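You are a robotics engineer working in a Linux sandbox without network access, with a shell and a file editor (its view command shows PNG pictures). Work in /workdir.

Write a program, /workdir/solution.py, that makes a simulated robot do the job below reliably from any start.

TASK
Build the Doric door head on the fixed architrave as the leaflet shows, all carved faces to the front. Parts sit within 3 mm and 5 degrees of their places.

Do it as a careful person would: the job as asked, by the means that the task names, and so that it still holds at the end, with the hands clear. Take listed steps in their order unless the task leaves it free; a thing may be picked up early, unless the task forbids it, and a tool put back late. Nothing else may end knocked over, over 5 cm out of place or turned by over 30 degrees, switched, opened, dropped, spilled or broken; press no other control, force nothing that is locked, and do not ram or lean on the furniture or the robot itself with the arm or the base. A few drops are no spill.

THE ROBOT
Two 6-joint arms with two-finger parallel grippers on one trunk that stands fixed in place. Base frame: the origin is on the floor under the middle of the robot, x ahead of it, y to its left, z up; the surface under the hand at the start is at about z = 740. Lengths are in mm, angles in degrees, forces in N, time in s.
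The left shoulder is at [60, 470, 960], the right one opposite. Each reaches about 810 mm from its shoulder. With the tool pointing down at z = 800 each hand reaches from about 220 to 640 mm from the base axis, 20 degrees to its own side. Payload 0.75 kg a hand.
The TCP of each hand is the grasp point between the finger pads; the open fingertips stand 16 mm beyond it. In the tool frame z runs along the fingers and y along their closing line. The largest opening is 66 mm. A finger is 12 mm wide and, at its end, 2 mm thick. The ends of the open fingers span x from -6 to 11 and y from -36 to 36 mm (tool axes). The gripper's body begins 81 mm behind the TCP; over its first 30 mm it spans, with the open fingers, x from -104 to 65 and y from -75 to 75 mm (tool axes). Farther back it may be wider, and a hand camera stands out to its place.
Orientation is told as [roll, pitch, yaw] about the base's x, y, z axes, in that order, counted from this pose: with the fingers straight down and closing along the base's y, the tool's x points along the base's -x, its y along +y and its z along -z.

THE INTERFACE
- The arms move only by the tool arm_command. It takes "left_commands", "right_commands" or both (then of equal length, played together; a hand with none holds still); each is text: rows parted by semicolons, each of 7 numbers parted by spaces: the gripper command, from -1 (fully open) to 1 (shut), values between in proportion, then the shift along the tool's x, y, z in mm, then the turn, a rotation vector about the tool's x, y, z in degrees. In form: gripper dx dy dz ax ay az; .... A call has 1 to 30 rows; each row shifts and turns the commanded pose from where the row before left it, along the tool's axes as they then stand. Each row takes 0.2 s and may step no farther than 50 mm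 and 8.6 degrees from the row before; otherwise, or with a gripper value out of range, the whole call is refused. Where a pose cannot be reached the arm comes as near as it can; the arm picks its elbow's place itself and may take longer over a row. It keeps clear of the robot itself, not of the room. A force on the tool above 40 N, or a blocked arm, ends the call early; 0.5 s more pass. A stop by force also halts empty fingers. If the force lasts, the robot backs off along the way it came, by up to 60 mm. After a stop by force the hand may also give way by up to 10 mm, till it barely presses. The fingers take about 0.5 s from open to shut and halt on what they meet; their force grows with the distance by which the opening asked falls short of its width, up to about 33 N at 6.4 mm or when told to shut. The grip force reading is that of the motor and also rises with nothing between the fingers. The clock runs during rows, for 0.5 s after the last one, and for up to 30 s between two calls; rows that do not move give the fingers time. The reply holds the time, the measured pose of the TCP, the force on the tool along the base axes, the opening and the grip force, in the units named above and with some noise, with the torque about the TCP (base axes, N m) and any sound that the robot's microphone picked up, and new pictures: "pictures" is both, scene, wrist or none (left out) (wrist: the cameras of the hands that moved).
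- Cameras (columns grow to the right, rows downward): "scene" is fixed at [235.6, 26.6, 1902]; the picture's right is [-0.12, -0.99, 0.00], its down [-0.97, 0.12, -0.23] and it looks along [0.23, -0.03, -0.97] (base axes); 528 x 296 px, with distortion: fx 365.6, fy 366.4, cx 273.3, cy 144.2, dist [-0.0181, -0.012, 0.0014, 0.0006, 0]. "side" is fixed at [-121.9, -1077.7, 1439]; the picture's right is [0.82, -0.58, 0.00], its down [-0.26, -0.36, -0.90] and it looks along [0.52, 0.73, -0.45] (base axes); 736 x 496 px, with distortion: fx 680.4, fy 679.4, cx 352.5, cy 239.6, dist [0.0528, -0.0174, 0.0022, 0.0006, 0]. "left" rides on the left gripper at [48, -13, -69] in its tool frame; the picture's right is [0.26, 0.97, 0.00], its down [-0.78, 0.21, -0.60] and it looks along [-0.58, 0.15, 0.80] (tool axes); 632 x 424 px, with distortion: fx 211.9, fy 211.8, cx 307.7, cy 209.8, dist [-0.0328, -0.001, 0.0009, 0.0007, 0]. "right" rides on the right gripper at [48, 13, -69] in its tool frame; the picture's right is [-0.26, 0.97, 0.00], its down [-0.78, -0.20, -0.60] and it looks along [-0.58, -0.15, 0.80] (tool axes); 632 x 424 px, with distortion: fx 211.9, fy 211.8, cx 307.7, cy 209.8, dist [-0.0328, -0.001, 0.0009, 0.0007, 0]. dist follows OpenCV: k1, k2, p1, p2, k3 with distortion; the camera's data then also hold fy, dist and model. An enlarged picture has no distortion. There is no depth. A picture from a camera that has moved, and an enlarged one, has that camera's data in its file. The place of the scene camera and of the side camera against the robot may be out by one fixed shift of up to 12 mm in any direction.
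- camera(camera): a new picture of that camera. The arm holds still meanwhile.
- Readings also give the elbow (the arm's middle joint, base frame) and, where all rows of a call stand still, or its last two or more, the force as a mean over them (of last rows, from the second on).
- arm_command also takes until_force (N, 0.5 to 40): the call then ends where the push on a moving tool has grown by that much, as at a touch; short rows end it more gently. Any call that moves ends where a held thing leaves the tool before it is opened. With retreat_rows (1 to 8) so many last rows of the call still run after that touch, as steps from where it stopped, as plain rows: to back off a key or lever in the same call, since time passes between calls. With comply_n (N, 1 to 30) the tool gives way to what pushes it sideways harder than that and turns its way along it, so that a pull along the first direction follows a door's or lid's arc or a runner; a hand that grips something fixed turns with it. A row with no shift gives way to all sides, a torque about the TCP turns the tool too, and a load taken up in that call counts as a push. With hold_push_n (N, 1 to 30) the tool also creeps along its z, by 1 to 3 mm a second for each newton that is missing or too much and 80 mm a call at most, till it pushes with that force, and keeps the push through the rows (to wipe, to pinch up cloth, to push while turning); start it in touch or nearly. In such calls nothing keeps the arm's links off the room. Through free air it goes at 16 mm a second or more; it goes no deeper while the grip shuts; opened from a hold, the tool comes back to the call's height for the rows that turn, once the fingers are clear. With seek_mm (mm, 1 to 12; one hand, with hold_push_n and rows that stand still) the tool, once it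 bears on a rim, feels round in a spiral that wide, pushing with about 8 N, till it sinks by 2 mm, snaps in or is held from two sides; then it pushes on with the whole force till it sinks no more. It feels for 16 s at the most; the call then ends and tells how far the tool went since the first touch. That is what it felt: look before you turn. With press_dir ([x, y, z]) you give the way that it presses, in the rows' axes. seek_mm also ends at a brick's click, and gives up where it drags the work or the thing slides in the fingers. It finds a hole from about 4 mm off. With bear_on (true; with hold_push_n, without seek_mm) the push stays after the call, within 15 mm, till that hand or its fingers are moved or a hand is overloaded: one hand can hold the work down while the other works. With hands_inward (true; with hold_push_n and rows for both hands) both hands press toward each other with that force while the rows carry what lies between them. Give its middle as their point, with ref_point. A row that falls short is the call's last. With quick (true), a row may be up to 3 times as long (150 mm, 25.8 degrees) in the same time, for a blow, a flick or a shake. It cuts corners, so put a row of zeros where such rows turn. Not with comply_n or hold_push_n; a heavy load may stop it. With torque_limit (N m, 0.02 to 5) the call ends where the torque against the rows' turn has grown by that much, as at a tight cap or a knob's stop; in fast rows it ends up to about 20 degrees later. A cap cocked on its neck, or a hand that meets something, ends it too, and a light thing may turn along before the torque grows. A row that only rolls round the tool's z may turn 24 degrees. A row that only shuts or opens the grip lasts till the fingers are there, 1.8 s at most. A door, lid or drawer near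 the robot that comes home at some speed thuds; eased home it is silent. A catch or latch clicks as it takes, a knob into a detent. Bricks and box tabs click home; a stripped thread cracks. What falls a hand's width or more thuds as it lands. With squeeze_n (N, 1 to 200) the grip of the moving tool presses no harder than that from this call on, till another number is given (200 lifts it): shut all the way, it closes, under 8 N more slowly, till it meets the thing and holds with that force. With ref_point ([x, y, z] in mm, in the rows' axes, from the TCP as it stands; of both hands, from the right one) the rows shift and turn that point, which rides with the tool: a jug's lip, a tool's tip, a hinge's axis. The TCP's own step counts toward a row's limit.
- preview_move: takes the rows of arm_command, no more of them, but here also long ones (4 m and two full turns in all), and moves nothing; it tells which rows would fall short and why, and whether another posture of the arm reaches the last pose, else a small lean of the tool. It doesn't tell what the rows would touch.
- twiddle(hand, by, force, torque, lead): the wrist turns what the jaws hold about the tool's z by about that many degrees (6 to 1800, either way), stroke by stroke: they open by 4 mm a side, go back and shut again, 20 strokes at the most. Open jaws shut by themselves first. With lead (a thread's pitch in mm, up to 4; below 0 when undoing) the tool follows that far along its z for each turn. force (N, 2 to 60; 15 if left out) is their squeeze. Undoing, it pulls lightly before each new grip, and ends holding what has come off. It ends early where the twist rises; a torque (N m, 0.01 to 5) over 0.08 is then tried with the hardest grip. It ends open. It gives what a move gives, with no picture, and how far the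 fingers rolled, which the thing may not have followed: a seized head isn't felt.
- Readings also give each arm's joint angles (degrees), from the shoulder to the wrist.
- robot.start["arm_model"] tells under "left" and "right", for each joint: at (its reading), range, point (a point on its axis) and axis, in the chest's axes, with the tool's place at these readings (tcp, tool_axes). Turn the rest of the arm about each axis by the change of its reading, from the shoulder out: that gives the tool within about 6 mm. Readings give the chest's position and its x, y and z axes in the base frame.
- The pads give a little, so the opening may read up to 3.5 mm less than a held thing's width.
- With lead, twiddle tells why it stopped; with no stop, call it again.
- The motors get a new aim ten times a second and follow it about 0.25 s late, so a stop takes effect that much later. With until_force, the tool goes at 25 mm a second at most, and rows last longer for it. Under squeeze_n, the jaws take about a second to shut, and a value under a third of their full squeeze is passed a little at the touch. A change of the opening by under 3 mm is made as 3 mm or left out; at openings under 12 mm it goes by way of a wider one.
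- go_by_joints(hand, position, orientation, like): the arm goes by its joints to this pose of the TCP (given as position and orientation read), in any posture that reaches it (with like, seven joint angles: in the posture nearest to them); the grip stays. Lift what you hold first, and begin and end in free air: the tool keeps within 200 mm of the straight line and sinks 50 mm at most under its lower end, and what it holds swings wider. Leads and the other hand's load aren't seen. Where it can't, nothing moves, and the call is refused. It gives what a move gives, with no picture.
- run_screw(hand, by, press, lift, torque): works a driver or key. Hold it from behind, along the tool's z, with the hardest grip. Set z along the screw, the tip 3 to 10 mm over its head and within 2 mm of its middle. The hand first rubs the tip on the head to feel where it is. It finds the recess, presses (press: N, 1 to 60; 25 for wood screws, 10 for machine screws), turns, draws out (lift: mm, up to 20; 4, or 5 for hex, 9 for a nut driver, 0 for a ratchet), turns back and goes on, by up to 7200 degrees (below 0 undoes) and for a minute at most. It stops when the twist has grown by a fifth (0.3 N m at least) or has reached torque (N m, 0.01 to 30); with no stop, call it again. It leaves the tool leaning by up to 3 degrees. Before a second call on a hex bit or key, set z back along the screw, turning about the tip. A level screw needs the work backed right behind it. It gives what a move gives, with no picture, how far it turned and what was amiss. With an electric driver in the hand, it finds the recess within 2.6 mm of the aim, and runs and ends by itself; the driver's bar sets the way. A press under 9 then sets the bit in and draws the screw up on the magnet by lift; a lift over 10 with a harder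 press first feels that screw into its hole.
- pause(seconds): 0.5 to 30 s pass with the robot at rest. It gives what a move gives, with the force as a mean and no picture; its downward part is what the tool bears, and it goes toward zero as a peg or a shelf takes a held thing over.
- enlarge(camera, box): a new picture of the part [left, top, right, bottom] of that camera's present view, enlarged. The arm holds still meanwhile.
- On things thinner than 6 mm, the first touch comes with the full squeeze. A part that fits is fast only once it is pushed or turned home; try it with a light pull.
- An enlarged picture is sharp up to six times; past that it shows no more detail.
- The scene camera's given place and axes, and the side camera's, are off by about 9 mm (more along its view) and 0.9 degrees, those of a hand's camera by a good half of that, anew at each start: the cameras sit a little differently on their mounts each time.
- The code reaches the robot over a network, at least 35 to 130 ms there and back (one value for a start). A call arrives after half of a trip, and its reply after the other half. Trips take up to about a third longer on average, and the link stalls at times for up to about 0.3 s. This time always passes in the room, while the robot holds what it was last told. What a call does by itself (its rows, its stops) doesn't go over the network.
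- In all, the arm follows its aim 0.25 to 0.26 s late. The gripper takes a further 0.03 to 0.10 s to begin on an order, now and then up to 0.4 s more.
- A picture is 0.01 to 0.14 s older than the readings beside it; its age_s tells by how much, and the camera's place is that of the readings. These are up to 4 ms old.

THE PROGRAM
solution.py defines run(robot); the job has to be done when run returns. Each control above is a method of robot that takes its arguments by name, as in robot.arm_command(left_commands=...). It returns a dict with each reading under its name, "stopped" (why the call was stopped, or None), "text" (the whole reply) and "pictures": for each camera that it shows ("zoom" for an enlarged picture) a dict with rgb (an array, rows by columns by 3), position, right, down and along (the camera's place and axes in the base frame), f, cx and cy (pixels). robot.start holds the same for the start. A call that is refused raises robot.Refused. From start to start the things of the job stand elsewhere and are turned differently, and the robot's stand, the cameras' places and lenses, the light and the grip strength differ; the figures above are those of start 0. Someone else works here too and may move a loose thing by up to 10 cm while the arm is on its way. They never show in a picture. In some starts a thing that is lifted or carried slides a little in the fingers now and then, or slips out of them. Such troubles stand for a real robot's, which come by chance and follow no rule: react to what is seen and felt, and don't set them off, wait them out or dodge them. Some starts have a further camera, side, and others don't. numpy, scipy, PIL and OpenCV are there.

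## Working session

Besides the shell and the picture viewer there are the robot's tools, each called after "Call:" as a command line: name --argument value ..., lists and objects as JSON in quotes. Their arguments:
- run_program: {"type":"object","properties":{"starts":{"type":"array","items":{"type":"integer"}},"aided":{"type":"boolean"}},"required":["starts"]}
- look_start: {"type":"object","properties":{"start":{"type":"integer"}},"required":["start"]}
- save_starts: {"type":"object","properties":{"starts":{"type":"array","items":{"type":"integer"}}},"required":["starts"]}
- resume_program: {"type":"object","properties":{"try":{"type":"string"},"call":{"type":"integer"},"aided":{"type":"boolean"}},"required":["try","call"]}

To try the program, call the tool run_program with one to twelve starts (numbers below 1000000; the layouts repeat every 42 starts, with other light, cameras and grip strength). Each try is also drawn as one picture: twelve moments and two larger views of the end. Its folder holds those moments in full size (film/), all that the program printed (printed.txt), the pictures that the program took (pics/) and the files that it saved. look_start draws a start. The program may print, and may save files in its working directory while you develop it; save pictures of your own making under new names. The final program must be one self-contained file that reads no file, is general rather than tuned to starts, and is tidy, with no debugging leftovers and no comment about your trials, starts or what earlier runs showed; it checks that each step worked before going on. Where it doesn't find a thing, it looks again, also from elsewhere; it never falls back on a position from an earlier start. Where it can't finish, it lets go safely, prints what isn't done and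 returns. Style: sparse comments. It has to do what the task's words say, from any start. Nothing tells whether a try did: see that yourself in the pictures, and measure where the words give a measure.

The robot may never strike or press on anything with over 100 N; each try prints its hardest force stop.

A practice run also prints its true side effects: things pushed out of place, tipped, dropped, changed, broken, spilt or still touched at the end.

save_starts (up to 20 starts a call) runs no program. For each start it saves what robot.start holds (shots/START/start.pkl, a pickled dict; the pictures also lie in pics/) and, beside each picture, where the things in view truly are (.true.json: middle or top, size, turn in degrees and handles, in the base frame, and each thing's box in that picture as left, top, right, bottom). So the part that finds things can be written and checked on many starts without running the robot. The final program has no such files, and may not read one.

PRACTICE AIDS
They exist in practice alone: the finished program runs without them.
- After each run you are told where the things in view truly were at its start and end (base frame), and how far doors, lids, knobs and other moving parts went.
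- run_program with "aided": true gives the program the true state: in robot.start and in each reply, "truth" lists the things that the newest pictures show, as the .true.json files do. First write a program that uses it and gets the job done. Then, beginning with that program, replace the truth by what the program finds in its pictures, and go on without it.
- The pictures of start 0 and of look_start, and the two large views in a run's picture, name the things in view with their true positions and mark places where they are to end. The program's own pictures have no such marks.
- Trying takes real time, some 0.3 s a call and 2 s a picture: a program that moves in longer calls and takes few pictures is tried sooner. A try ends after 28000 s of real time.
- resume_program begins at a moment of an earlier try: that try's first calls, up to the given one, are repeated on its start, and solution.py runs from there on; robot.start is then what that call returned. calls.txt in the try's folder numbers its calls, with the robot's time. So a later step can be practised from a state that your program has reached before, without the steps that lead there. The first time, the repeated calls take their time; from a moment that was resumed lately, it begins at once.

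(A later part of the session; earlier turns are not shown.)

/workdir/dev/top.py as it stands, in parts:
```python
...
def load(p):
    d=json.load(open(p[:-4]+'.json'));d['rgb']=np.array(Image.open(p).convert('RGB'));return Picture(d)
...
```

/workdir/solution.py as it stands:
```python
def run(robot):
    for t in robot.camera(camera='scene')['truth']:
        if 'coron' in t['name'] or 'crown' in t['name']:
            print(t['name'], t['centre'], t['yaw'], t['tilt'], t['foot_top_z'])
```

Call:
resume_program --try "068_start111" --call 740 --aided true

```text
start 111: the program ran to its end; ended at 1184 s after 1 calls; force stops 0; side effects: none; picture: runs/072_start111/film.png
truly, at the start (base frame, mm): grooved triglyph middle [326.0, -205.0, 779.0], turned -56.0 degrees; grooved triglyph middle [357.0, -357.0, 779.0], turned -108.0 degrees; grooved triglyph middle [500.0, -311.0, 779.0], turned -128.0 degrees; grooved triglyph middle [510.0, -449.0, 779.0], turned -57.0 degrees; rosette panel middle [610.0, -327.0, 773.0], turned -91.0 degrees; rosette panel middle [621.0, -448.0, 773.0], turned -92.0 degrees; rosette panel middle [705.0, -401.0, 773.0], turned -103.0 degrees; slotted dentil band middle [718.0, 226.0, 762.0], turned -3.0 degrees; dovetailed dentil middle [366.0, 171.0, 751.0], turned -89.0 degrees; dovetailed dentil middle [385.0, 111.0, 751.0], turned -106.0 degrees; dovetailed dentil middle [383.0, 33.0, 751.0], turned -96.0 degrees; dovetailed dentil middle [402.0, -44.0, 751.0], turned -76.0 degrees; dovetailed dentil middle [490.0, -57.0, 751.0], turned -108.0 degrees; dovetailed dentil middle [507.0, -154.0, 751.0], turned -50.0 degrees; dovetailed dentil middle [404.0, -174.0, 751.0], turned -74.0 degrees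; dovetailed dentil middle [451.0, -117.0, 751.0], turned -71.0 degrees
truly, at the end (base frame, mm): grooved triglyph middle [570.0, 151.0, 837.0], turned -90.0 degrees; grooved triglyph middle [570.0, 37.0, 837.0], turned -90.0 degrees; grooved triglyph middle [570.0, -77.0, 837.0], turned -90.0 degrees; grooved triglyph middle [570.0, -191.0, 837.0], turned -90.0 degrees; rosette panel middle [570.0, -134.0, 831.0], turned -90.0 degrees; rosette panel middle [570.0, -20.0, 831.0], turned -90.0 degrees; rosette panel middle [570.0, 94.0, 831.0], turned -90.0 degrees; slotted dentil band middle [569.0, -19.0, 886.0], turned -90.0 degrees; dovetailed dentil middle [543.0, 106.0, 888.0], turned -90.0 degrees; dovetailed dentil middle [543.0, 156.0, 888.0], turned -90.0 degrees; dovetailed dentil middle [543.0, 56.0, 888.0], turned -90.0 degrees; dovetailed dentil middle [543.0, -44.0, 888.0], turned -90.0 degrees; dovetailed dentil middle [543.0, 6.0, 888.0], turned -90.0 degrees; dovetailed dentil middle [544.0, -194.0, 888.0], turned -90.0 degrees; dovetailed dentil middle [544.0, -144.0, 888.0], turned -90.0 degrees; dovetailed dentil middle [544.0, -94.0, 888.0], turned -90.0 degrees
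```

```bash
cd /workdir && cat runs/072_start111/printed.txt; cat > dev/mk_truth.py <<'E'
import sys,json,numpy as np
d=json.load(open('/workdir/runs/%s/pics/000_scene.json'%sys.argv[1]));y0=float(sys.argv[2])
q=np.array([d['right'],d['down'],d['along']])@(np.array([545,y0-190,943.])-d['position'])
u,v=int(q[0]/q[2]*d['f']+d['cx']),int(q[1]/q[2]*d['f']+d['cy'])
open('/workdir/solution.py','w').write('''def run(robot):
    T = robot.enlarge(camera='scene', box=%s)['truth']
    print(len(T), [(t['name'], t['centre'], t['yaw'], t['tilt']) for t in T if 'coron' in t['name'] or 'crown' in t['name']])
'''%[u-24,v-15,u+24,v+15])
E
python dev/mk_truth.py 068_start111 -20; cat solution.py
```

```text
def run(robot):
    T = robot.enlarge(camera='scene', box=[280, 125, 328, 155])['truth']
    print(len(T), [(t['name'], t['centre'], t['yaw'], t['tilt']) for t in T if 'coron' in t['name'] or 'crown' in t['name']])
```

Call:
resume_program --try "068_start111" --call 740 --aided true

```text
start 111: the program ran to its end; ended at 1184 s after 1 calls; force stops 0; side effects: none; picture: runs/073_start111/film.png
truly, at the start (base frame, mm): grooved triglyph middle [326.0, -205.0, 779.0], turned -56.0 degrees; grooved triglyph middle [357.0, -357.0, 779.0], turned -108.0 degrees; grooved triglyph middle [500.0, -311.0, 779.0], turned -128.0 degrees; grooved triglyph middle [510.0, -449.0, 779.0], turned -57.0 degrees; rosette panel middle [610.0, -327.0, 773.0], turned -91.0 degrees; rosette panel middle [621.0, -448.0, 773.0], turned -92.0 degrees; rosette panel middle [705.0, -401.0, 773.0], turned -103.0 degrees; slotted dentil band middle [718.0, 226.0, 762.0], turned -3.0 degrees; dovetailed dentil middle [366.0, 171.0, 751.0], turned -89.0 degrees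; dovetailed dentil middle [385.0, 111.0, 751.0], turned -106.0 degrees; dovetailed dentil middle [383.0, 33.0, 751.0], turned -96.0 degrees; dovetailed dentil middle [402.0, -44.0, 751.0], turned -76.0 degrees; dovetailed dentil middle [490.0, -57.0, 751.0], turned -108.0 degrees; dovetailed dentil middle [507.0, -154.0, 751.0], turned -50.0 degrees; dovetailed dentil middle [404.0, -174.0, 751.0], turned -74.0 degrees; dovetailed dentil middle [451.0, -117.0, 751.0], turned -71.0 degrees
truly, at the end (base frame, mm): grooved triglyph middle [570.0, 151.0, 837.0], turned -90.0 degrees; grooved triglyph middle [570.0, 37.0, 837.0], turned -90.0 degrees; grooved triglyph middle [570.0, -77.0, 837.0], turned -90.0 degrees; grooved triglyph middle [570.0, -191.0, 837.0], turned -90.0 degrees; rosette panel middle [570.0, -134.0, 831.0], turned -90.0 degrees; rosette panel middle [570.0, -20.0, 831.0], turned -90.0 degrees; rosette panel middle [570.0, 94.0, 831.0], turned -90.0 degrees; slotted dentil band middle [569.0, -19.0, 886.0], turned -90.0 degrees; dovetailed dentil middle [543.0, 106.0, 888.0], turned -90.0 degrees; dovetailed dentil middle [543.0, 156.0, 888.0], turned -90.0 degrees; dovetailed dentil middle [543.0, 56.0, 888.0], turned -90.0 degrees; dovetailed dentil middle [543.0, -44.0, 888.0], turned -90.0 degrees; dovetailed dentil middle [543.0, 6.0, 888.0], turned -90.0 degrees; dovetailed dentil middle [544.0, -194.0, 888.0], turned -90.0 degrees; dovetailed dentil middle [544.0, -144.0, 888.0], turned -90.0 degrees; dovetailed dentil middle [544.0, -94.0, 888.0], turned -90.0 degrees
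16 []
```

```bash
cd /workdir && cat > dev/truth_top.py <<'E'
def run(robot):
    def show(r):
        T = r['truth']
        top = [(t['name'], t['centre'], t['yaw'], t['tilt']) for t in T if 'coron' in t['name'] or 'crown' in t['name']]
        print(len(T), top)
        return len(top) == 2
    for cam in ('right', 'left', 'scene'):
        if show(robot.camera(camera=cam)):
            return
E
cp dev/truth_top.py solution.py
```

```text
(no output)
```

Call:
resume_program --try "068_start111" --call 740 --aided true

```text
start 111: the program ran to its end; ended at 1184 s after 3 calls; force stops 0; side effects: none; picture: runs/074_start111/film.png
truly, at the start (base frame, mm): grooved triglyph middle [326.0, -205.0, 779.0], turned -56.0 degrees; grooved triglyph middle [357.0, -357.0, 779.0], turned -108.0 degrees; grooved triglyph middle [500.0, -311.0, 779.0], turned -128.0 degrees; grooved triglyph middle [510.0, -449.0, 779.0], turned -57.0 degrees; rosette panel middle [610.0, -327.0, 773.0], turned -91.0 degrees; rosette panel middle [621.0, -448.0, 773.0], turned -92.0 degrees; rosette panel middle [705.0, -401.0, 773.0], turned -103.0 degrees; slotted dentil band middle [718.0, 226.0, 762.0], turned -3.0 degrees; dovetailed dentil middle [366.0, 171.0, 751.0], turned -89.0 degrees; dovetailed dentil middle [385.0, 111.0, 751.0], turned -106.0 degrees; dovetailed dentil middle [383.0, 33.0, 751.0], turned -96.0 degrees; dovetailed dentil middle [402.0, -44.0, 751.0], turned -76.0 degrees; dovetailed dentil middle [490.0, -57.0, 751.0], turned -108.0 degrees; dovetailed dentil middle [507.0, -154.0, 751.0], turned -50.0 degrees; dovetailed dentil middle [404.0, -174.0, 751.0], turned -74.0 degrees; dovetailed dentil middle [451.0, -117.0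, 751.0], turned -71.0 degrees
truly, at the end (base frame, mm): grooved triglyph middle [570.0, 151.0, 837.0], turned -90.0 degrees; grooved triglyph middle [570.0, 37.0, 837.0], turned -90.0 degrees; grooved triglyph middle [570.0, -77.0, 837.0], turned -90.0 degrees; grooved triglyph middle [570.0, -191.0, 837.0], turned -90.0 degrees; rosette panel middle [570.0, -134.0, 831.0], turned -90.0 degrees; rosette panel middle [570.0, -20.0, 831.0], turned -90.0 degrees; rosette panel middle [570.0, 94.0, 831.0], turned -90.0 degrees; slotted dentil band middle [569.0, -19.0, 886.0], turned -90.0 degrees; dovetailed dentil middle [543.0, 106.0, 888.0], turned -90.0 degrees; dovetailed dentil middle [543.0, 156.0, 888.0], turned -90.0 degrees; dovetailed dentil middle [543.0, 56.0, 888.0], turned -90.0 degrees; dovetailed dentil middle [543.0, -44.0, 888.0], turned -90.0 degrees; dovetailed dentil middle [543.0, 6.0, 888.0], turned -90.0 degrees; dovetailed dentil middle [544.0, -194.0, 888.0], turned -90.0 degrees; dovetailed dentil middle [544.0, -144.0, 888.0], turned -90.0 degrees; dovetailed dentil middle [544.0, -94.0, 888.0], turned -90.0 degrees
16 []
16 []
16 []
```

```bash
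cd /workdir && cp v/solution_068.py solution.py && cmp solution.py runs/068_start74/solution.py && echo same && head -5 solution.py && tail -5 solution.py && ls runs | grep -E "start(13[3-9]|14[0-2])$"
```

```text
same
"""Builds the Doric door head.

The parts are found in the scene camera's pictures. Each hand's camera is fitted to models of the parts, which
calibrates that arm, measures how a part sits in the fingers, steers it into its seat and checks it there.
"""

def run(robot):
    job = Job(robot)
    job.work()
    job.finish()
```

Call:
run_program --starts '[133,134,135,136,137,138,139,140,141,142]' --aided false

```text
start 133: the program ran to its end; ended at 1214 s after 768 calls; force stops 0; side effects: none; picture: runs/075_start133/film.png
truly, at the start (base frame, mm): grooved triglyph middle [366.0, -300.0, 779.0], turned -114.0 degrees; grooved triglyph middle [407.0, -430.0, 779.0], turned -125.0 degrees; grooved triglyph middle [520.0, -333.0, 779.0], turned -76.0 degrees; grooved triglyph middle [572.0, -466.0, 779.0], turned -99.0 degrees; rosette panel middle [613.0, -293.0, 773.0], turned -83.0 degrees; rosette panel middle [643.0, -474.0, 773.0], turned -63.0 degrees; rosette panel middle [694.0, -272.0, 773.0], turned -85.0 degrees; slotted dentil band middle [697.0, 251.0, 762.0], turned -4.0 degrees; dovetailed dentil middle [332.0, 66.0, 751.0], turned -105.0 degrees; dovetailed dentil middle [477.0, 182.0, 751.0], turned -89.0 degrees; dovetailed dentil middle [464.0, 114.0, 751.0], turned -66.0 degrees; dovetailed dentil middle [406.0, 9.0, 751.0], turned -90.0 degrees; dovetailed dentil middle [478.0, -58.0, 751.0], turned -65.0 degrees; dovetailed dentil middle [510.0, 12.0, 751.0], turned -63.0 degrees; dovetailed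 dentil middle [454.0, -136.0, 751.0], turned -97.0 degrees; dovetailed dentil middle [357.0, -165.0, 751.0], turned -120.0 degrees
truly, at the end (base frame, mm): grooved triglyph middle [570.0, -77.0, 837.0], turned -90.0 degrees; grooved triglyph middle [570.0, 37.0, 837.0], turned -90.0 degrees; grooved triglyph middle [570.0, 151.0, 837.0], turned -90.0 degrees; grooved triglyph middle [570.0, -191.0, 837.0], turned -90.0 degrees; rosette panel middle [570.0, -20.0, 831.0], turned -90.0 degrees; rosette panel middle [570.0, 94.0, 831.0], turned -90.0 degrees; rosette panel middle [570.0, -134.0, 831.0], turned -90.0 degrees; slotted dentil band middle [569.0, -19.0, 886.0], turned -90.0 degrees; dovetailed dentil middle [543.0, 156.0, 888.0], turned -90.0 degrees; dovetailed dentil middle [543.0, 56.0, 888.0], turned -90.0 degrees; dovetailed dentil middle [543.0, 6.0, 888.0], turned -90.0 degrees; dovetailed dentil middle [543.0, 106.0, 888.0], turned -90.0 degrees; dovetailed dentil middle [543.0, -94.0, 888.0], turned -90.0 degrees; dovetailed dentil middle [543.0, -44.0, 888.0], turned -90.0 degrees; dovetailed dentil middle [543.0, -144.0, 888.0], turned -90.0 degrees; dovetailed dentil middle [543.0, -194.0, 888.0], turned -90.0 degrees
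The door head is built.

start 134: the program ran to its end; ended at 1199 s after 754 calls; force stops 0; side effects: none; picture: runs/075_start134/film.png
truly, at the start (base frame, mm): grooved triglyph middle [439.0, -295.0, 779.0], turned -99.0 degrees; grooved triglyph middle [421.0, -452.0, 779.0], turned -73.0 degrees; grooved triglyph middle [518.0, -289.0, 779.0], turned -114.0 degrees; grooved triglyph middle [517.0, -375.0, 779.0], turned -94.0 degrees; rosette panel middle [623.0, -289.0, 773.0], turned -105.0 degrees; rosette panel middle [612.0, -434.0, 773.0], turned -78.0 degrees; rosette panel middle [697.0, -302.0, 773.0], turned -98.0 degrees; slotted dentil band middle [739.0, 228.0, 762.0], turned -4.0 degrees; dovetailed dentil middle [360.0, 171.0, 751.0], turned -50.0 degrees; dovetailed dentil middle [488.0, 184.0, 751.0], turned -116.0 degrees; dovetailed dentil middle [457.0, 131.0, 751.0], turned -59.0 degrees; dovetailed dentil middle [503.0, -91.0, 751.0], turned -85.0 degrees; dovetailed dentil middle [412.0, -44.0, 751.0], turned -111.0 degrees; dovetailed dentil middle [509.0, -3.0, 751.0], turned -80.0 degrees; dovetailed dentil middle [332.0, -39.0, 751.0], turned -71.0 degrees; dovetailed dentil middle [372.0, -225.0, 751.0], turned -113.0 degrees
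truly, at the end (base frame, mm): grooved triglyph middle [570.0, -191.0, 837.0], turned -90.0 degrees; grooved triglyph middle [570.0, 37.0, 837.0], turned -90.0 degrees; grooved triglyph middle [570.0, -77.0, 837.0], turned -90.0 degrees; grooved triglyph middle [570.0, 151.0, 837.0], turned -90.0 degrees; rosette panel middle [570.0, -134.0, 831.0], turned -90.0 degrees; rosette panel middle [570.0, 94.0, 831.0], turned -90.0 degrees; rosette panel middle [570.0, -20.0, 831.0], turned -90.0 degrees; slotted dentil band middle [568.0, -19.0, 886.0], turned -90.0 degrees; dovetailed dentil middle [543.0, 106.0, 888.0], turned -90.0 degrees; dovetailed dentil middle [542.0, 6.0, 888.0], turned -90.0 degrees; dovetailed dentil middle [543.0, 156.0, 888.0], turned -90.0 degrees; dovetailed dentil middle [543.0, -94.0, 888.0], turned -90.0 degrees; dovetailed dentil middle [543.0, 56.0, 888.0], turned -90.0 degrees; dovetailed dentil middle [543.0, -44.0, 888.0], turned -90.0 degrees; dovetailed dentil middle [543.0, -194.0, 888.0], turned -90.0 degrees; dovetailed dentil middle [543.0, -144.0, 888.0], turned -90.0 degrees
Setback: a move was stopped: stopped in row 23 (left hand): the held thing left the tool; the commanded pose is now the measured one
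The door head is built.

start 135: the program ran to its end; ended at 1235 s after 785 calls; force stops 0; side effects: none; picture: runs/075_start135/film.png
truly, at the start (base frame, mm): grooved triglyph middle [355.0, -290.0, 779.0], turned -98.0 degrees; grooved triglyph middle [461.0, -457.0, 779.0], turned -106.0 degrees; grooved triglyph middle [544.0, -304.0, 779.0], turned -117.0 degrees; grooved triglyph middle [465.0, -314.0, 779.0], turned -97.0 degrees; rosette panel middle [641.0, -302.0, 773.0], turned -59.0 degrees; rosette panel middle [604.0, -436.0, 773.0], turned -96.0 degrees; rosette panel middle [707.0, -405.0, 773.0], turned -76.0 degrees; slotted dentil band middle [712.0, 261.0, 762.0], turned -3.0 degrees; dovetailed dentil middle [464.0, 231.0, 751.0], turned -83.0 degrees; dovetailed dentil middle [513.0, 78.0, 751.0], turned -107.0 degrees; dovetailed dentil middle [513.0, 160.0, 751.0], turned -63.0 degrees; dovetailed dentil middle [514.0, -14.0, 751.0], turned -70.0 degrees; dovetailed dentil middle [454.0, 64.0, 751.0], turned -62.0 degrees; dovetailed dentil middle [441.0, -44.0, 751.0], turned -57.0 degrees; dovetailed dentil middle [377.0, -71.0, 751.0], turned -71.0 degrees; dovetailed dentil middle [498.0, -150.0, 751.0], turned -72.0 degrees
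truly, at the end (base frame, mm): grooved triglyph middle [570.0, -77.0, 837.0], turned -90.0 degrees; grooved triglyph middle [570.0, 151.0, 837.0], turned -90.0 degrees; grooved triglyph middle [570.0, 37.0, 837.0], turned -90.0 degrees; grooved triglyph middle [570.0, -191.0, 837.0], turned -90.0 degrees; rosette panel middle [571.0, -134.0, 831.0], turned -90.0 degrees; rosette panel middle [571.0, -20.0, 831.0], turned -90.0 degrees; rosette panel middle [570.0, 93.0, 831.0], turned -90.0 degrees; slotted dentil band middle [569.0, -20.0, 886.0], turned -90.0 degrees; dovetailed dentil middle [543.0, 55.0, 888.0], turned -90.0 degrees; dovetailed dentil middle [543.0, 105.0, 888.0], turned -90.0 degrees; dovetailed dentil middle [543.0, 5.0, 888.0], turned -90.0 degrees; dovetailed dentil middle [543.0, -95.0, 888.0], turned -90.0 degrees; dovetailed dentil middle [543.0, 155.0, 888.0], turned -90.0 degrees; dovetailed dentil middle [543.0, -145.0, 888.0], turned -90.0 degrees; dovetailed dentil middle [543.0, -195.0, 888.0], turned -90.0 degrees; dovetailed dentil middle [543.0, -45.0, 888.0], turned -90.0 degrees
Setback: the dentil is not where it was
Setback: a move was stopped: stopped in row 5 (right hand): the held thing left the tool; the commanded pose is now the measured one
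The door head is built.

start 136: the program ran to its end; ended at 1132 s after 723 calls; force stops 0; side effects: none; picture: runs/075_start136/film.png
truly, at the start (base frame, mm): grooved triglyph middle [431.0, -307.0, 779.0], turned -110.0 degrees; grooved triglyph middle [423.0, -429.0, 779.0], turned -79.0 degrees; grooved triglyph middle [550.0, -314.0, 779.0], turned -81.0 degrees; grooved triglyph middle [521.0, -421.0, 779.0], turned -106.0 degrees; rosette panel middle [633.0, -327.0, 773.0], turned -83.0 degrees; rosette panel middle [606.0, -457.0, 773.0], turned -81.0 degrees; rosette panel middle [717.0, -363.0, 773.0], turned -89.0 degrees; slotted dentil band middle [699.0, 240.0, 762.0], turned -5.0 degrees; dovetailed dentil middle [440.0, 187.0, 751.0], turned -98.0 degrees; dovetailed dentil middle [503.0, 81.0, 751.0], turned -62.0 degrees; dovetailed dentil middle [508.0, -12.0, 751.0], turned -69.0 degrees; dovetailed dentil middle [444.0, 49.0, 751.0], turned -106.0 degrees; dovetailed dentil middle [505.0, -120.0, 751.0], turned -109.0 degrees; dovetailed dentil middle [381.0, -72.0, 751.0], turned -106.0 degrees; dovetailed dentil middle [430.0, -168.0, 751.0], turned -82.0 degrees; dovetailed dentil middle [493.0, -196.0, 751.0], turned -105.0 degrees
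truly, at the end (base frame, mm): grooved triglyph middle [570.0, -77.0, 837.0], turned -90.0 degrees; grooved triglyph middle [570.0, 151.0, 837.0], turned -90.0 degrees; grooved triglyph middle [570.0, 37.0, 837.0], turned -90.0 degrees; grooved triglyph middle [570.0, -191.0, 837.0], turned -90.0 degrees; rosette panel middle [571.0, -20.0, 831.0], turned -90.0 degrees; rosette panel middle [571.0, -135.0, 831.0], turned -90.0 degrees; rosette panel middle [571.0, 94.0, 831.0], turned -90.0 degrees; slotted dentil band middle [569.0, -20.0, 886.0], turned -90.0 degrees; dovetailed dentil middle [543.0, 105.0, 888.0], turned -90.0 degrees; dovetailed dentil middle [543.0, 155.0, 888.0], turned -90.0 degrees; dovetailed dentil middle [544.0, -195.0, 888.0], turned -90.0 degrees; dovetailed dentil middle [543.0, 55.0, 888.0], turned -90.0 degrees; dovetailed dentil middle [544.0, -95.0, 888.0], turned -90.0 degrees; dovetailed dentil middle [543.0, 5.0, 888.0], turned -90.0 degrees; dovetailed dentil middle [543.0, -45.0, 888.0], turned -90.0 degrees; dovetailed dentil middle [544.0, -145.0, 888.0], turned -90.0 degrees
Setback: the dentil is not where it was
The door head is built.

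start 137: the program ran to its end; ended at 1200 s after 795 calls; force stops 0; side effects: none; picture: runs/075_start137/film.png
truly, at the start (base frame, mm): grooved triglyph middle [372.0, -324.0, 779.0], turned -103.0 degrees; grooved triglyph middle [393.0, -446.0, 779.0], turned -67.0 degrees; grooved triglyph middle [443.0, -344.0, 779.0], turned -117.0 degrees; grooved triglyph middle [479.0, -428.0, 779.0], turned -103.0 degrees; rosette panel middle [616.0, -321.0, 773.0], turned -119.0 degrees; rosette panel middle [685.0, -464.0, 773.0], turned -66.0 degrees; rosette panel middle [687.0, -321.0, 773.0], turned -99.0 degrees; slotted dentil band middle [703.0, 218.0, 762.0], turned -10.0 degrees; dovetailed dentil middle [365.0, 129.0, 751.0], turned -70.0 degrees; dovetailed dentil middle [451.0, 159.0, 751.0], turned -112.0 degrees; dovetailed dentil middle [408.0, 66.0, 751.0], turned -127.0 degrees; dovetailed dentil middle [508.0, 39.0, 751.0], turned -91.0 degrees; dovetailed dentil middle [498.0, -14.0, 751.0], turned -107.0 degrees; dovetailed dentil middle [394.0, 4.0, 751.0], turned -64.0 degrees; dovetailed dentil middle [375.0, -81.0, 751.0], turned -108.0 degrees; dovetailed dentil middle [402.0, -232.0, 751.0], turned -116.0 degrees
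truly, at the end (base frame, mm): grooved triglyph middle [570.0, -191.0, 837.0], turned -90.0 degrees; grooved triglyph middle [570.0, 151.0, 837.0], turned -90.0 degrees; grooved triglyph middle [570.0, -77.0, 837.0], turned -90.0 degrees; grooved triglyph middle [570.0, 37.0, 837.0], turned -90.0 degrees; rosette panel middle [570.0, -20.0, 831.0], turned -90.0 degrees; rosette panel middle [570.0, 94.0, 831.0], turned -90.0 degrees; rosette panel middle [571.0, -134.0, 831.0], turned -90.0 degrees; slotted dentil band middle [569.0, -19.0, 886.0], turned -90.0 degrees; dovetailed dentil middle [543.0, -44.0, 888.0], turned -90.0 degrees; dovetailed dentil middle [543.0, 156.0, 888.0], turned -90.0 degrees; dovetailed dentil middle [543.0, 106.0, 888.0], turned -90.0 degrees; dovetailed dentil middle [543.0, 6.0, 888.0], turned -90.0 degrees; dovetailed dentil middle [543.0, 56.0, 888.0], turned -90.0 degrees; dovetailed dentil middle [544.0, -94.0, 888.0], turned -90.0 degrees; dovetailed dentil middle [544.0, -194.0, 888.0], turned -90.0 degrees; dovetailed dentil middle [544.0, -144.0, 888.0], turned -90.0 degrees
Setback: the triglyph is not where it was
The door head is built.

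start 138: the program ran to its end; ended at 1172 s after 747 calls; force stops 0; side effects: none; picture: runs/075_start138/film.png
truly, at the start (base frame, mm): grooved triglyph middle [384.0, -230.0, 779.0], turned -109.0 degrees; grooved triglyph middle [381.0, -361.0, 779.0], turned -57.0 degrees; grooved triglyph middle [523.0, -328.0, 779.0], turned -74.0 degrees; grooved triglyph middle [575.0, -428.0, 779.0], turned -83.0 degrees; rosette panel middle [617.0, -304.0, 773.0], turned -70.0 degrees; rosette panel middle [653.0, -408.0, 773.0], turned -87.0 degrees; rosette panel middle [679.0, -290.0, 773.0], turned -90.0 degrees; slotted dentil band middle [612.0, 246.0, 762.0], turned -1.0 degrees; dovetailed dentil middle [361.0, 64.0, 751.0], turned -86.0 degrees; dovetailed dentil middle [511.0, 63.0, 751.0], turned -111.0 degrees; dovetailed dentil middle [443.0, 116.0, 751.0], turned -66.0 degrees; dovetailed dentil middle [448.0, 50.0, 751.0], turned -87.0 degrees; dovetailed dentil middle [413.0, -53.0, 751.0], turned -98.0 degrees; dovetailed dentil middle [490.0, -81.0, 751.0], turned -106.0 degrees; dovetailed dentil middle [343.0, -83.0, 751.0], turned -116.0 degrees; dovetailed dentil middle [487.0, -223.0, 751.0], turned -120.0 degrees
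truly, at the end (base frame, mm): grooved triglyph middle [570.0, -77.0, 837.0], turned -90.0 degrees; grooved triglyph middle [570.0, 37.0, 837.0], turned -90.0 degrees; grooved triglyph middle [570.0, 151.0, 837.0], turned -90.0 degrees; grooved triglyph middle [570.0, -191.0, 837.0], turned -90.0 degrees; rosette panel middle [571.0, -134.0, 831.0], turned -90.0 degrees; rosette panel middle [571.0, -19.0, 831.0], turned -90.0 degrees; rosette panel middle [570.0, 94.0, 831.0], turned -90.0 degrees; slotted dentil band middle [569.0, -20.0, 886.0], turned -90.0 degrees; dovetailed dentil middle [543.0, 55.0, 888.0], turned -90.0 degrees; dovetailed dentil middle [543.0, 5.0, 888.0], turned -90.0 degrees; dovetailed dentil middle [543.0, 155.0, 888.0], turned -90.0 degrees; dovetailed dentil middle [543.0, 105.0, 888.0], turned -90.0 degrees; dovetailed dentil middle [544.0, -195.0, 888.0], turned -90.0 degrees; dovetailed dentil middle [543.0, -45.0, 888.0], turned -90.0 degrees; dovetailed dentil middle [544.0, -145.0, 888.0], turned -90.0 degrees; dovetailed dentil middle [543.0, -95.0, 888.0], turned -90.0 degrees
The door head is built.

start 139: the program ran to its end; ended at 1245 s after 815 calls; force stops 0; side effects: none; picture: runs/075_start139/film.png
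truly, at the start (base frame, mm): grooved triglyph middle [468.0, -330.0, 779.0], turned -86.0 degrees; grooved triglyph middle [460.0, -470.0, 779.0], turned -96.0 degrees; grooved triglyph middle [529.0, -302.0, 779.0], turned -84.0 degrees; grooved triglyph middle [532.0, -459.0, 779.0], turned -117.0 degrees; rosette panel middle [649.0, -254.0, 773.0], turned -76.0 degrees; rosette panel middle [620.0, -395.0, 773.0], turned -73.0 degrees; rosette panel middle [706.0, -362.0, 773.0], turned -93.0 degrees; slotted dentil band middle [720.0, 237.0, 762.0], turned 2.0 degrees; dovetailed dentil middle [364.0, 153.0, 751.0], turned -63.0 degrees; dovetailed dentil middle [407.0, 94.0, 751.0], turned -72.0 degrees; dovetailed dentil middle [486.0, 146.0, 751.0], turned -77.0 degrees; dovetailed dentil middle [488.0, 38.0, 751.0], turned -83.0 degrees; dovetailed dentil middle [514.0, -104.0, 751.0], turned -126.0 degrees; dovetailed dentil middle [391.0, 0.0, 751.0], turned -95.0 degrees; dovetailed dentil middle [434.0, -111.0, 751.0], turned -136.0 degrees; dovetailed dentil middle [450.0, -265.0, 751.0], turned -89.0 degrees
truly, at the end (base frame, mm): grooved triglyph middle [570.0, 151.0, 837.0], turned -90.0 degrees; grooved triglyph middle [570.0, 37.0, 837.0], turned -90.0 degrees; grooved triglyph middle [570.0, -191.0, 837.0], turned -90.0 degrees; grooved triglyph middle [570.0, -77.0, 837.0], turned -90.0 degrees; rosette panel middle [570.0, -134.0, 831.0], turned -90.0 degrees; rosette panel middle [570.0, -20.0, 831.0], turned -90.0 degrees; rosette panel middle [570.0, 95.0, 831.0], turned -90.0 degrees; slotted dentil band middle [569.0, -19.0, 886.0], turned -90.0 degrees; dovetailed dentil middle [543.0, 156.0, 888.0], turned -90.0 degrees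; dovetailed dentil middle [543.0, 106.0, 888.0], turned -90.0 degrees; dovetailed dentil middle [543.0, 56.0, 888.0], turned -90.0 degrees; dovetailed dentil middle [543.0, 6.0, 888.0], turned -90.0 degrees; dovetailed dentil middle [543.0, -44.0, 888.0], turned -91.0 degrees; dovetailed dentil middle [543.0, -94.0, 888.0], turned -90.0 degrees; dovetailed dentil middle [543.0, -194.0, 888.0], turned -90.0 degrees; dovetailed dentil middle [543.0, -144.0, 888.0], turned -90.0 degrees
Setback: a part has been moved
The door head is built.

start 140: the program ran to its end; ended at 1254 s after 811 calls; force stops 1, the hardest at 40 N; side effects: none; picture: runs/075_start140/film.png
truly, at the start (base frame, mm): grooved triglyph middle [387.0, -195.0, 779.0], turned -89.0 degrees; grooved triglyph middle [438.0, -396.0, 779.0], turned -125.0 degrees; grooved triglyph middle [641.0, -247.0, 779.0], turned -62.0 degrees; grooved triglyph middle [614.0, -451.0, 779.0], turned -69.0 degrees; rosette panel middle [633.0, -335.0, 773.0], turned -109.0 degrees; rosette panel middle [684.0, -464.0, 773.0], turned -90.0 degrees; rosette panel middle [703.0, -354.0, 773.0], turned -94.0 degrees; slotted dentil band middle [558.0, 257.0, 762.0], turned -1.0 degrees; dovetailed dentil middle [414.0, 191.0, 751.0], turned -49.0 degrees; dovetailed dentil middle [509.0, 27.0, 751.0], turned -130.0 degrees; dovetailed dentil middle [449.0, 86.0, 751.0], turned -118.0 degrees; dovetailed dentil middle [513.0, -69.0, 751.0], turned -77.0 degrees; dovetailed dentil middle [416.0, -8.0, 751.0], turned -108.0 degrees; dovetailed dentil middle [460.0, -90.0, 751.0], turned -53.0 degrees; dovetailed dentil middle [380.0, -75.0, 751.0], turned -124.0 degrees; dovetailed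 dentil middle [466.0, -218.0, 751.0], turned -92.0 degrees
truly, at the end (base frame, mm): grooved triglyph middle [570.0, -77.0, 837.0], turned -90.0 degrees; grooved triglyph middle [570.0, 151.0, 837.0], turned -90.0 degrees; grooved triglyph middle [570.0, -191.0, 837.0], turned -90.0 degrees; grooved triglyph middle [570.0, 37.0, 837.0], turned -90.0 degrees; rosette panel middle [570.0, -134.0, 831.0], turned -90.0 degrees; rosette panel middle [570.0, -20.0, 831.0], turned -90.0 degrees; rosette panel middle [570.0, 93.0, 831.0], turned -90.0 degrees; slotted dentil band middle [569.0, -20.0, 886.0], turned -90.0 degrees; dovetailed dentil middle [543.0, 55.0, 888.0], turned -90.0 degrees; dovetailed dentil middle [543.0, 105.0, 888.0], turned -90.0 degrees; dovetailed dentil middle [543.0, 155.0, 888.0], turned -90.0 degrees; dovetailed dentil middle [543.0, -45.0, 888.0], turned -90.0 degrees; dovetailed dentil middle [543.0, -95.0, 888.0], turned -90.0 degrees; dovetailed dentil middle [543.0, -145.0, 888.0], turned -90.0 degrees; dovetailed dentil middle [543.0, 5.0, 888.0], turned -90.0 degrees; dovetailed dentil middle [543.0, -195.0, 888.0], turned -90.0 degrees
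Setback: a move was stopped: stopped in row 7 (left hand): the held thing left the tool; the commanded pose is now the measured one
Setback: a move was stopped: stopped in row 11 (left hand): the force on the tool passed its limit at 40 N (the readings are from after the stop); the commanded pose is now the measured one
The door head is built.

start 141: the program ran to its end; ended at 1136 s after 710 calls; force stops 0; side effects: none; picture: runs/075_start141/film.png
truly, at the start (base frame, mm): grooved triglyph middle [368.0, -327.0, 779.0], turned -94.0 degrees; grooved triglyph middle [371.0, -457.0, 779.0], turned -91.0 degrees; grooved triglyph middle [453.0, -426.0, 779.0], turned -112.0 degrees; grooved triglyph middle [552.0, -458.0, 779.0], turned -95.0 degrees; rosette panel middle [673.0, -357.0, 773.0], turned -68.0 degrees; rosette panel middle [620.0, -461.0, 773.0], turned -77.0 degrees; rosette panel middle [700.0, -517.0, 773.0], turned -96.0 degrees; slotted dentil band middle [646.0, 154.0, 762.0], turned 2.0 degrees; dovetailed dentil middle [371.0, -25.0, 751.0], turned -119.0 degrees; dovetailed dentil middle [489.0, 69.0, 751.0], turned -65.0 degrees; dovetailed dentil middle [477.0, 16.0, 751.0], turned -60.0 degrees; dovetailed dentil middle [447.0, -48.0, 751.0], turned -43.0 degrees; dovetailed dentil middle [513.0, -198.0, 751.0], turned -76.0 degrees; dovetailed dentil middle [394.0, -101.0, 751.0], turned -89.0 degrees; dovetailed dentil middle [431.0, -205.0, 751.0], turned -78.0 degrees; dovetailed dentil middle [464.0, -355.0, 751.0], turned -83.0 degrees
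truly, at the end (base frame, mm): grooved triglyph middle [570.0, -63.0, 837.0], turned -90.0 degrees; grooved triglyph middle [570.0, 51.0, 837.0], turned -90.0 degrees; grooved triglyph middle [570.0, -177.0, 837.0], turned -90.0 degrees; grooved triglyph middle [570.0, -291.0, 837.0], turned -90.0 degrees; rosette panel middle [570.0, -235.0, 831.0], turned -90.0 degrees; rosette panel middle [570.0, -120.0, 831.0], turned -90.0 degrees; rosette panel middle [570.0, -6.0, 831.0], turned -90.0 degrees; slotted dentil band middle [568.0, -121.0, 886.0], turned -90.0 degrees; dovetailed dentil middle [543.0, -96.0, 888.0], turned -90.0 degrees; dovetailed dentil middle [543.0, 54.0, 888.0], turned -90.0 degrees; dovetailed dentil middle [543.0, -46.0, 888.0], turned -90.0 degrees; dovetailed dentil middle [543.0, -196.0, 888.0], turned -90.0 degrees; dovetailed dentil middle [543.0, 4.0, 888.0], turned -90.0 degrees; dovetailed dentil middle [543.0, -296.0, 888.0], turned -90.0 degrees; dovetailed dentil middle [543.0, -246.0, 888.0], turned -90.0 degrees; dovetailed dentil middle [543.0, -146.0, 888.0], turned -90.0 degrees
Setback: the dentil is not where it was
The door head is built.

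start 142: the program ran to its end; ended at 704 s after 455 calls; force stops 0; side effects: none; picture: runs/075_start142/film.png
truly, at the start (base frame, mm): grooved triglyph middle [384.0, -341.0, 779.0], turned -66.0 degrees; grooved triglyph middle [439.0, -489.0, 779.0], turned -62.0 degrees; grooved triglyph middle [496.0, -387.0, 779.0], turned -93.0 degrees; grooved triglyph middle [528.0, -561.0, 779.0], turned -88.0 degrees; rosette panel middle [683.0, -310.0, 773.0], turned -123.0 degrees; rosette panel middle [618.0, -527.0, 773.0], turned -85.0 degrees; rosette panel middle [620.0, -413.0, 773.0], turned -78.0 degrees; slotted dentil band middle [706.0, 150.0, 762.0], turned 0.0 degrees; dovetailed dentil middle [370.0, -17.0, 751.0], turned -81.0 degrees; dovetailed dentil middle [508.0, -89.0, 751.0], turned -110.0 degrees; dovetailed dentil middle [378.0, -122.0, 751.0], turned -95.0 degrees; dovetailed dentil middle [480.0, -33.0, 751.0], turned -48.0 degrees; dovetailed dentil middle [509.0, -186.0, 751.0], turned -114.0 degrees; dovetailed dentil middle [444.0, -196.0, 751.0], turned -95.0 degrees; dovetailed dentil middle [345.0, -172.0, 751.0], turned -107.0 degrees; dovetailed dentil middle [461.0, -315.0, 751.0], turned -55.0 degrees
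truly, at the end (base frame, mm): grooved triglyph middle [570.0, 51.0, 837.0], turned -90.0 degrees; grooved triglyph middle [570.0, -63.0, 837.0], turned -90.0 degrees; grooved triglyph middle [570.0, -291.0, 837.0], turned -89.0 degrees; grooved triglyph middle [570.0, -177.0, 837.0], turned -90.0 degrees; rosette panel middle [571.0, -7.0, 831.0], turned -90.0 degrees; rosette panel middle [570.0, -121.0, 831.0], turned -90.0 degrees; rosette panel middle [570.0, -234.0, 831.0], turned -90.0 degrees; slotted dentil band middle [522.0, 210.0, 763.0], turned -3.0 degrees; dovetailed dentil middle [370.0, -17.0, 751.0], turned -81.0 degrees; dovetailed dentil middle [508.0, -89.0, 751.0], turned -110.0 degrees; dovetailed dentil middle [378.0, -122.0, 751.0], turned -95.0 degrees; dovetailed dentil middle [480.0, -33.0, 751.0], turned -48.0 degrees; dovetailed dentil middle [509.0, -186.0, 751.0], turned -114.0 degrees; dovetailed dentil middle [444.0, -196.0, 751.0], turned -95.0 degrees; dovetailed dentil middle [345.0, -172.0, 751.0], turned -107.0 degrees; dovetailed dentil middle [461.0, -315.0, 751.0], turned -55.0 degrees
Setback: a move was stopped: stopped in row 7 (left hand): the held thing left the tool; the commanded pose is now the measured one
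Setback: no grasp is found for the band
Setback: no grasp is found for the band
Setback: no grasp is found for the band
Setback: no grasp is found for the band
Setback: no grasp is found for the band
Setback: no grasp is found for the band
Setback: no grasp is found for the band
Not seated: 1 x band, 8 x dentil, 1 x corona, 1 x crown
```

View /workdir/runs/075_start142/film.png

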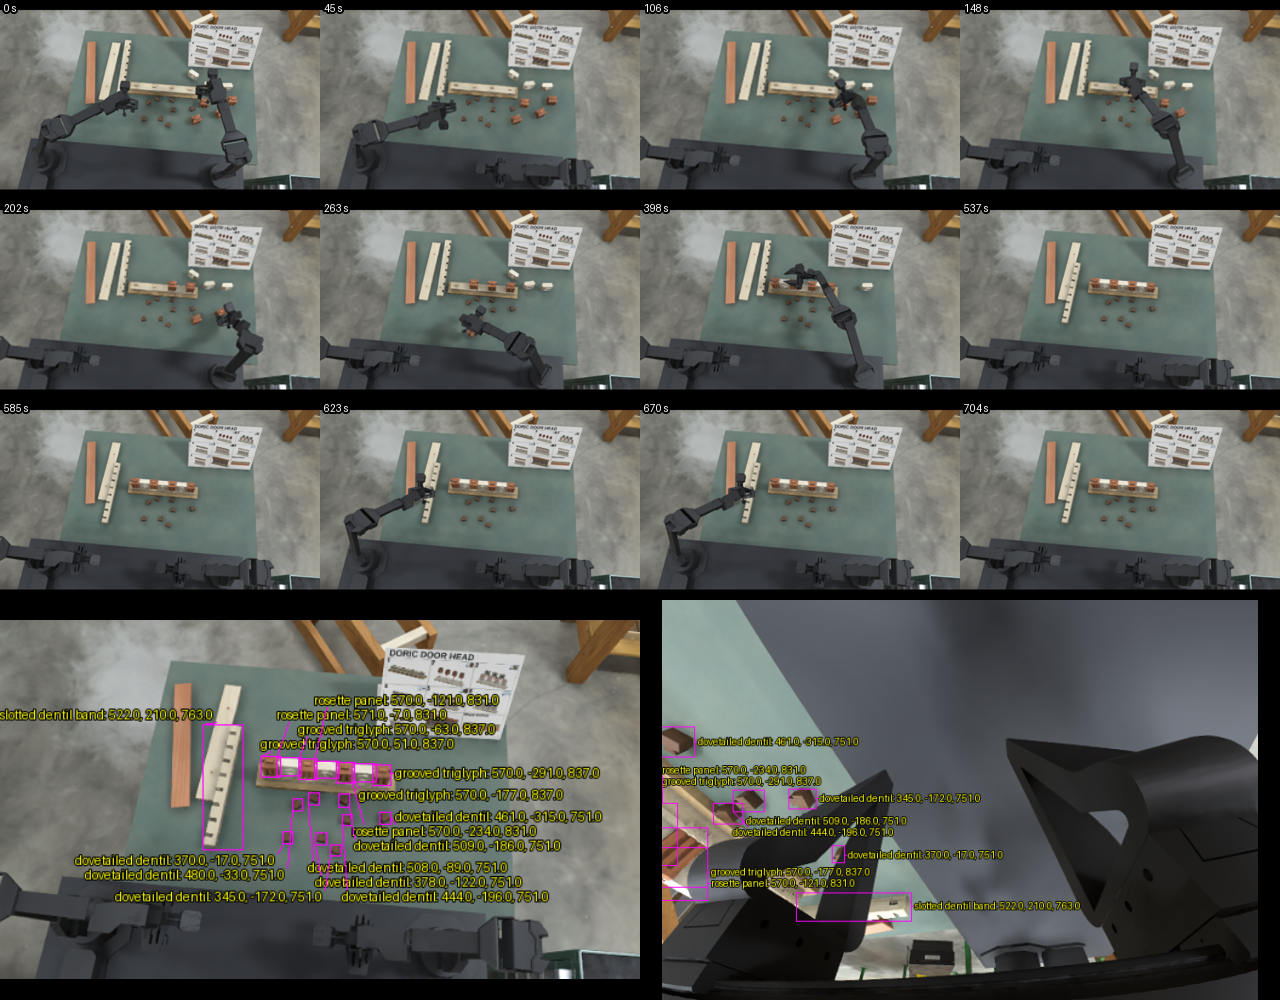

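```bash
cd /workdir && sed -n '340,455p' runs/075_start142/calls.txt | awk '{printf "%s:%s:%s ", $1,int($2),substr($4,1,3)}'; echo; ls runs/075_start142/pics | tail -150 | grep png | tr '\n' ' '
```

```text
340:555:arm 341:560:arm 342:560:cam 343:560:enl 344:560:enl 345:560:enl 346:560:enl 347:561:enl 348:561:enl 349:561:enl 350:561:enl 351:561:enl 352:561:enl 353:572:arm 354:572:cam 355:575:arm 356:575:cam 357:575:cam 358:577:arm 359:579:arm 360:584:arm 361:584:cam 362:584:enl 363:584:enl 364:584:enl 365:584:enl 366:584:enl 367:585:enl 368:585:enl 369:585:enl 370:585:enl 371:585:enl 372:595:arm 373:595:cam 374:598:arm 375:598:cam 376:599:cam 377:600:arm 378:603:arm 379:608:arm 380:608:cam 381:608:enl 382:608:enl 383:608:enl 384:608:enl 385:608:enl 386:608:enl 387:608:enl 388:608:enl 389:608:enl 390:609:enl 391:619:arm 392:619:cam 393:622:arm 394:622:cam 395:622:cam 396:624:arm 397:626:arm 398:631:arm 399:631:cam 400:631:enl 401:631:enl 402:632:enl 403:632:enl 404:632:enl 405:632:enl 406:632:enl 407:632:enl 408:632:enl 409:632:enl 410:642:arm 411:643:cam 412:646:arm 413:646:cam 414:646:cam 415:648:arm 416:650:arm 417:655:arm 418:655:cam 419:655:enl 420:655:enl 421:655:enl 422:655:enl 423:656:enl 424:656:enl 425:656:enl 426:656:enl 427:656:enl 428:656:enl 429:667:arm 430:667:cam 431:670:arm 432:670:cam 433:670:cam 434:672:arm 435:674:arm 436:679:arm 437:679:cam 438:679:enl 439:680:enl 440:680:enl 441:680:enl 442:680:enl 443:680:enl 444:680:enl 445:680:enl 446:680:enl 447:680:enl 448:691:arm 449:691:cam 450:694:arm 451:694:cam 452:694:cam 453:696:arm 454:698:arm 455:703:arm 
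385_zoom.png 386_zoom.png 388_left.png 390_left.png 391_scene.png 395_scene.png 396_zoom.png 397_zoom.png 398_zoom.png 399_zoom.png 400_zoom.png 401_zoom.png 402_zoom.png 403_zoom.png 404_zoom.png 405_zoom.png 407_left.png 409_left.png 410_scene.png 414_scene.png 415_zoom.png 416_zoom.png 417_zoom.png 418_zoom.png 419_zoom.png 420_zoom.png 421_zoom.png 422_zoom.png 423_zoom.png 424_zoom.png 426_left.png 428_left.png 429_scene.png 433_scene.png 434_zoom.png 435_zoom.png 436_zoom.png 437_zoom.png 438_zoom.png 439_zoom.png 440_zoom.png 441_zoom.png 442_zoom.png 443_zoom.png 445_left.png 447_left.png 448_scene.png 452_scene.png 453_zoom.png 454_zoom.png 455_zoom.png 456_zoom.png 457_zoom.png 458_zoom.png 459_zoom.png 460_zoom.png 461_zoom.png 462_zoom.png 464_left.png 466_left.png 467_scene.png 471_scene.png 472_zoom.png 473_zoom.png 474_zoom.png 475_zoom.png 476_zoom.png 477_zoom.png 478_zoom.png 479_zoom.png 480_zoom.png 481_zoom.png 483_left.png 485_left.png 486_scene.png 
```

```bash
cd /workdir; ls; ls -d tries/* 2>/dev/null | tail -15; cmp solution.py v/solution_068.py && echo same; wc -l solution.py src/*
```

```text
dev
mont.py
ortho.py
pics
runs
shots
solution.py
src
start0
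tops
v
same
   2284 solution.py
      0 src/__pycache__
    196 src/arms.py
    148 src/geometry.py
    397 src/handling.py
      5 src/header.txt
    407 src/job.py
      7 src/notes.py
    179 src/overhead.py
    255 src/planning.py
    215 src/shapes.py
    234 src/vision.py
    295 src/world.py
   4622 totalwc: src/__pycache__: Is a directory
```

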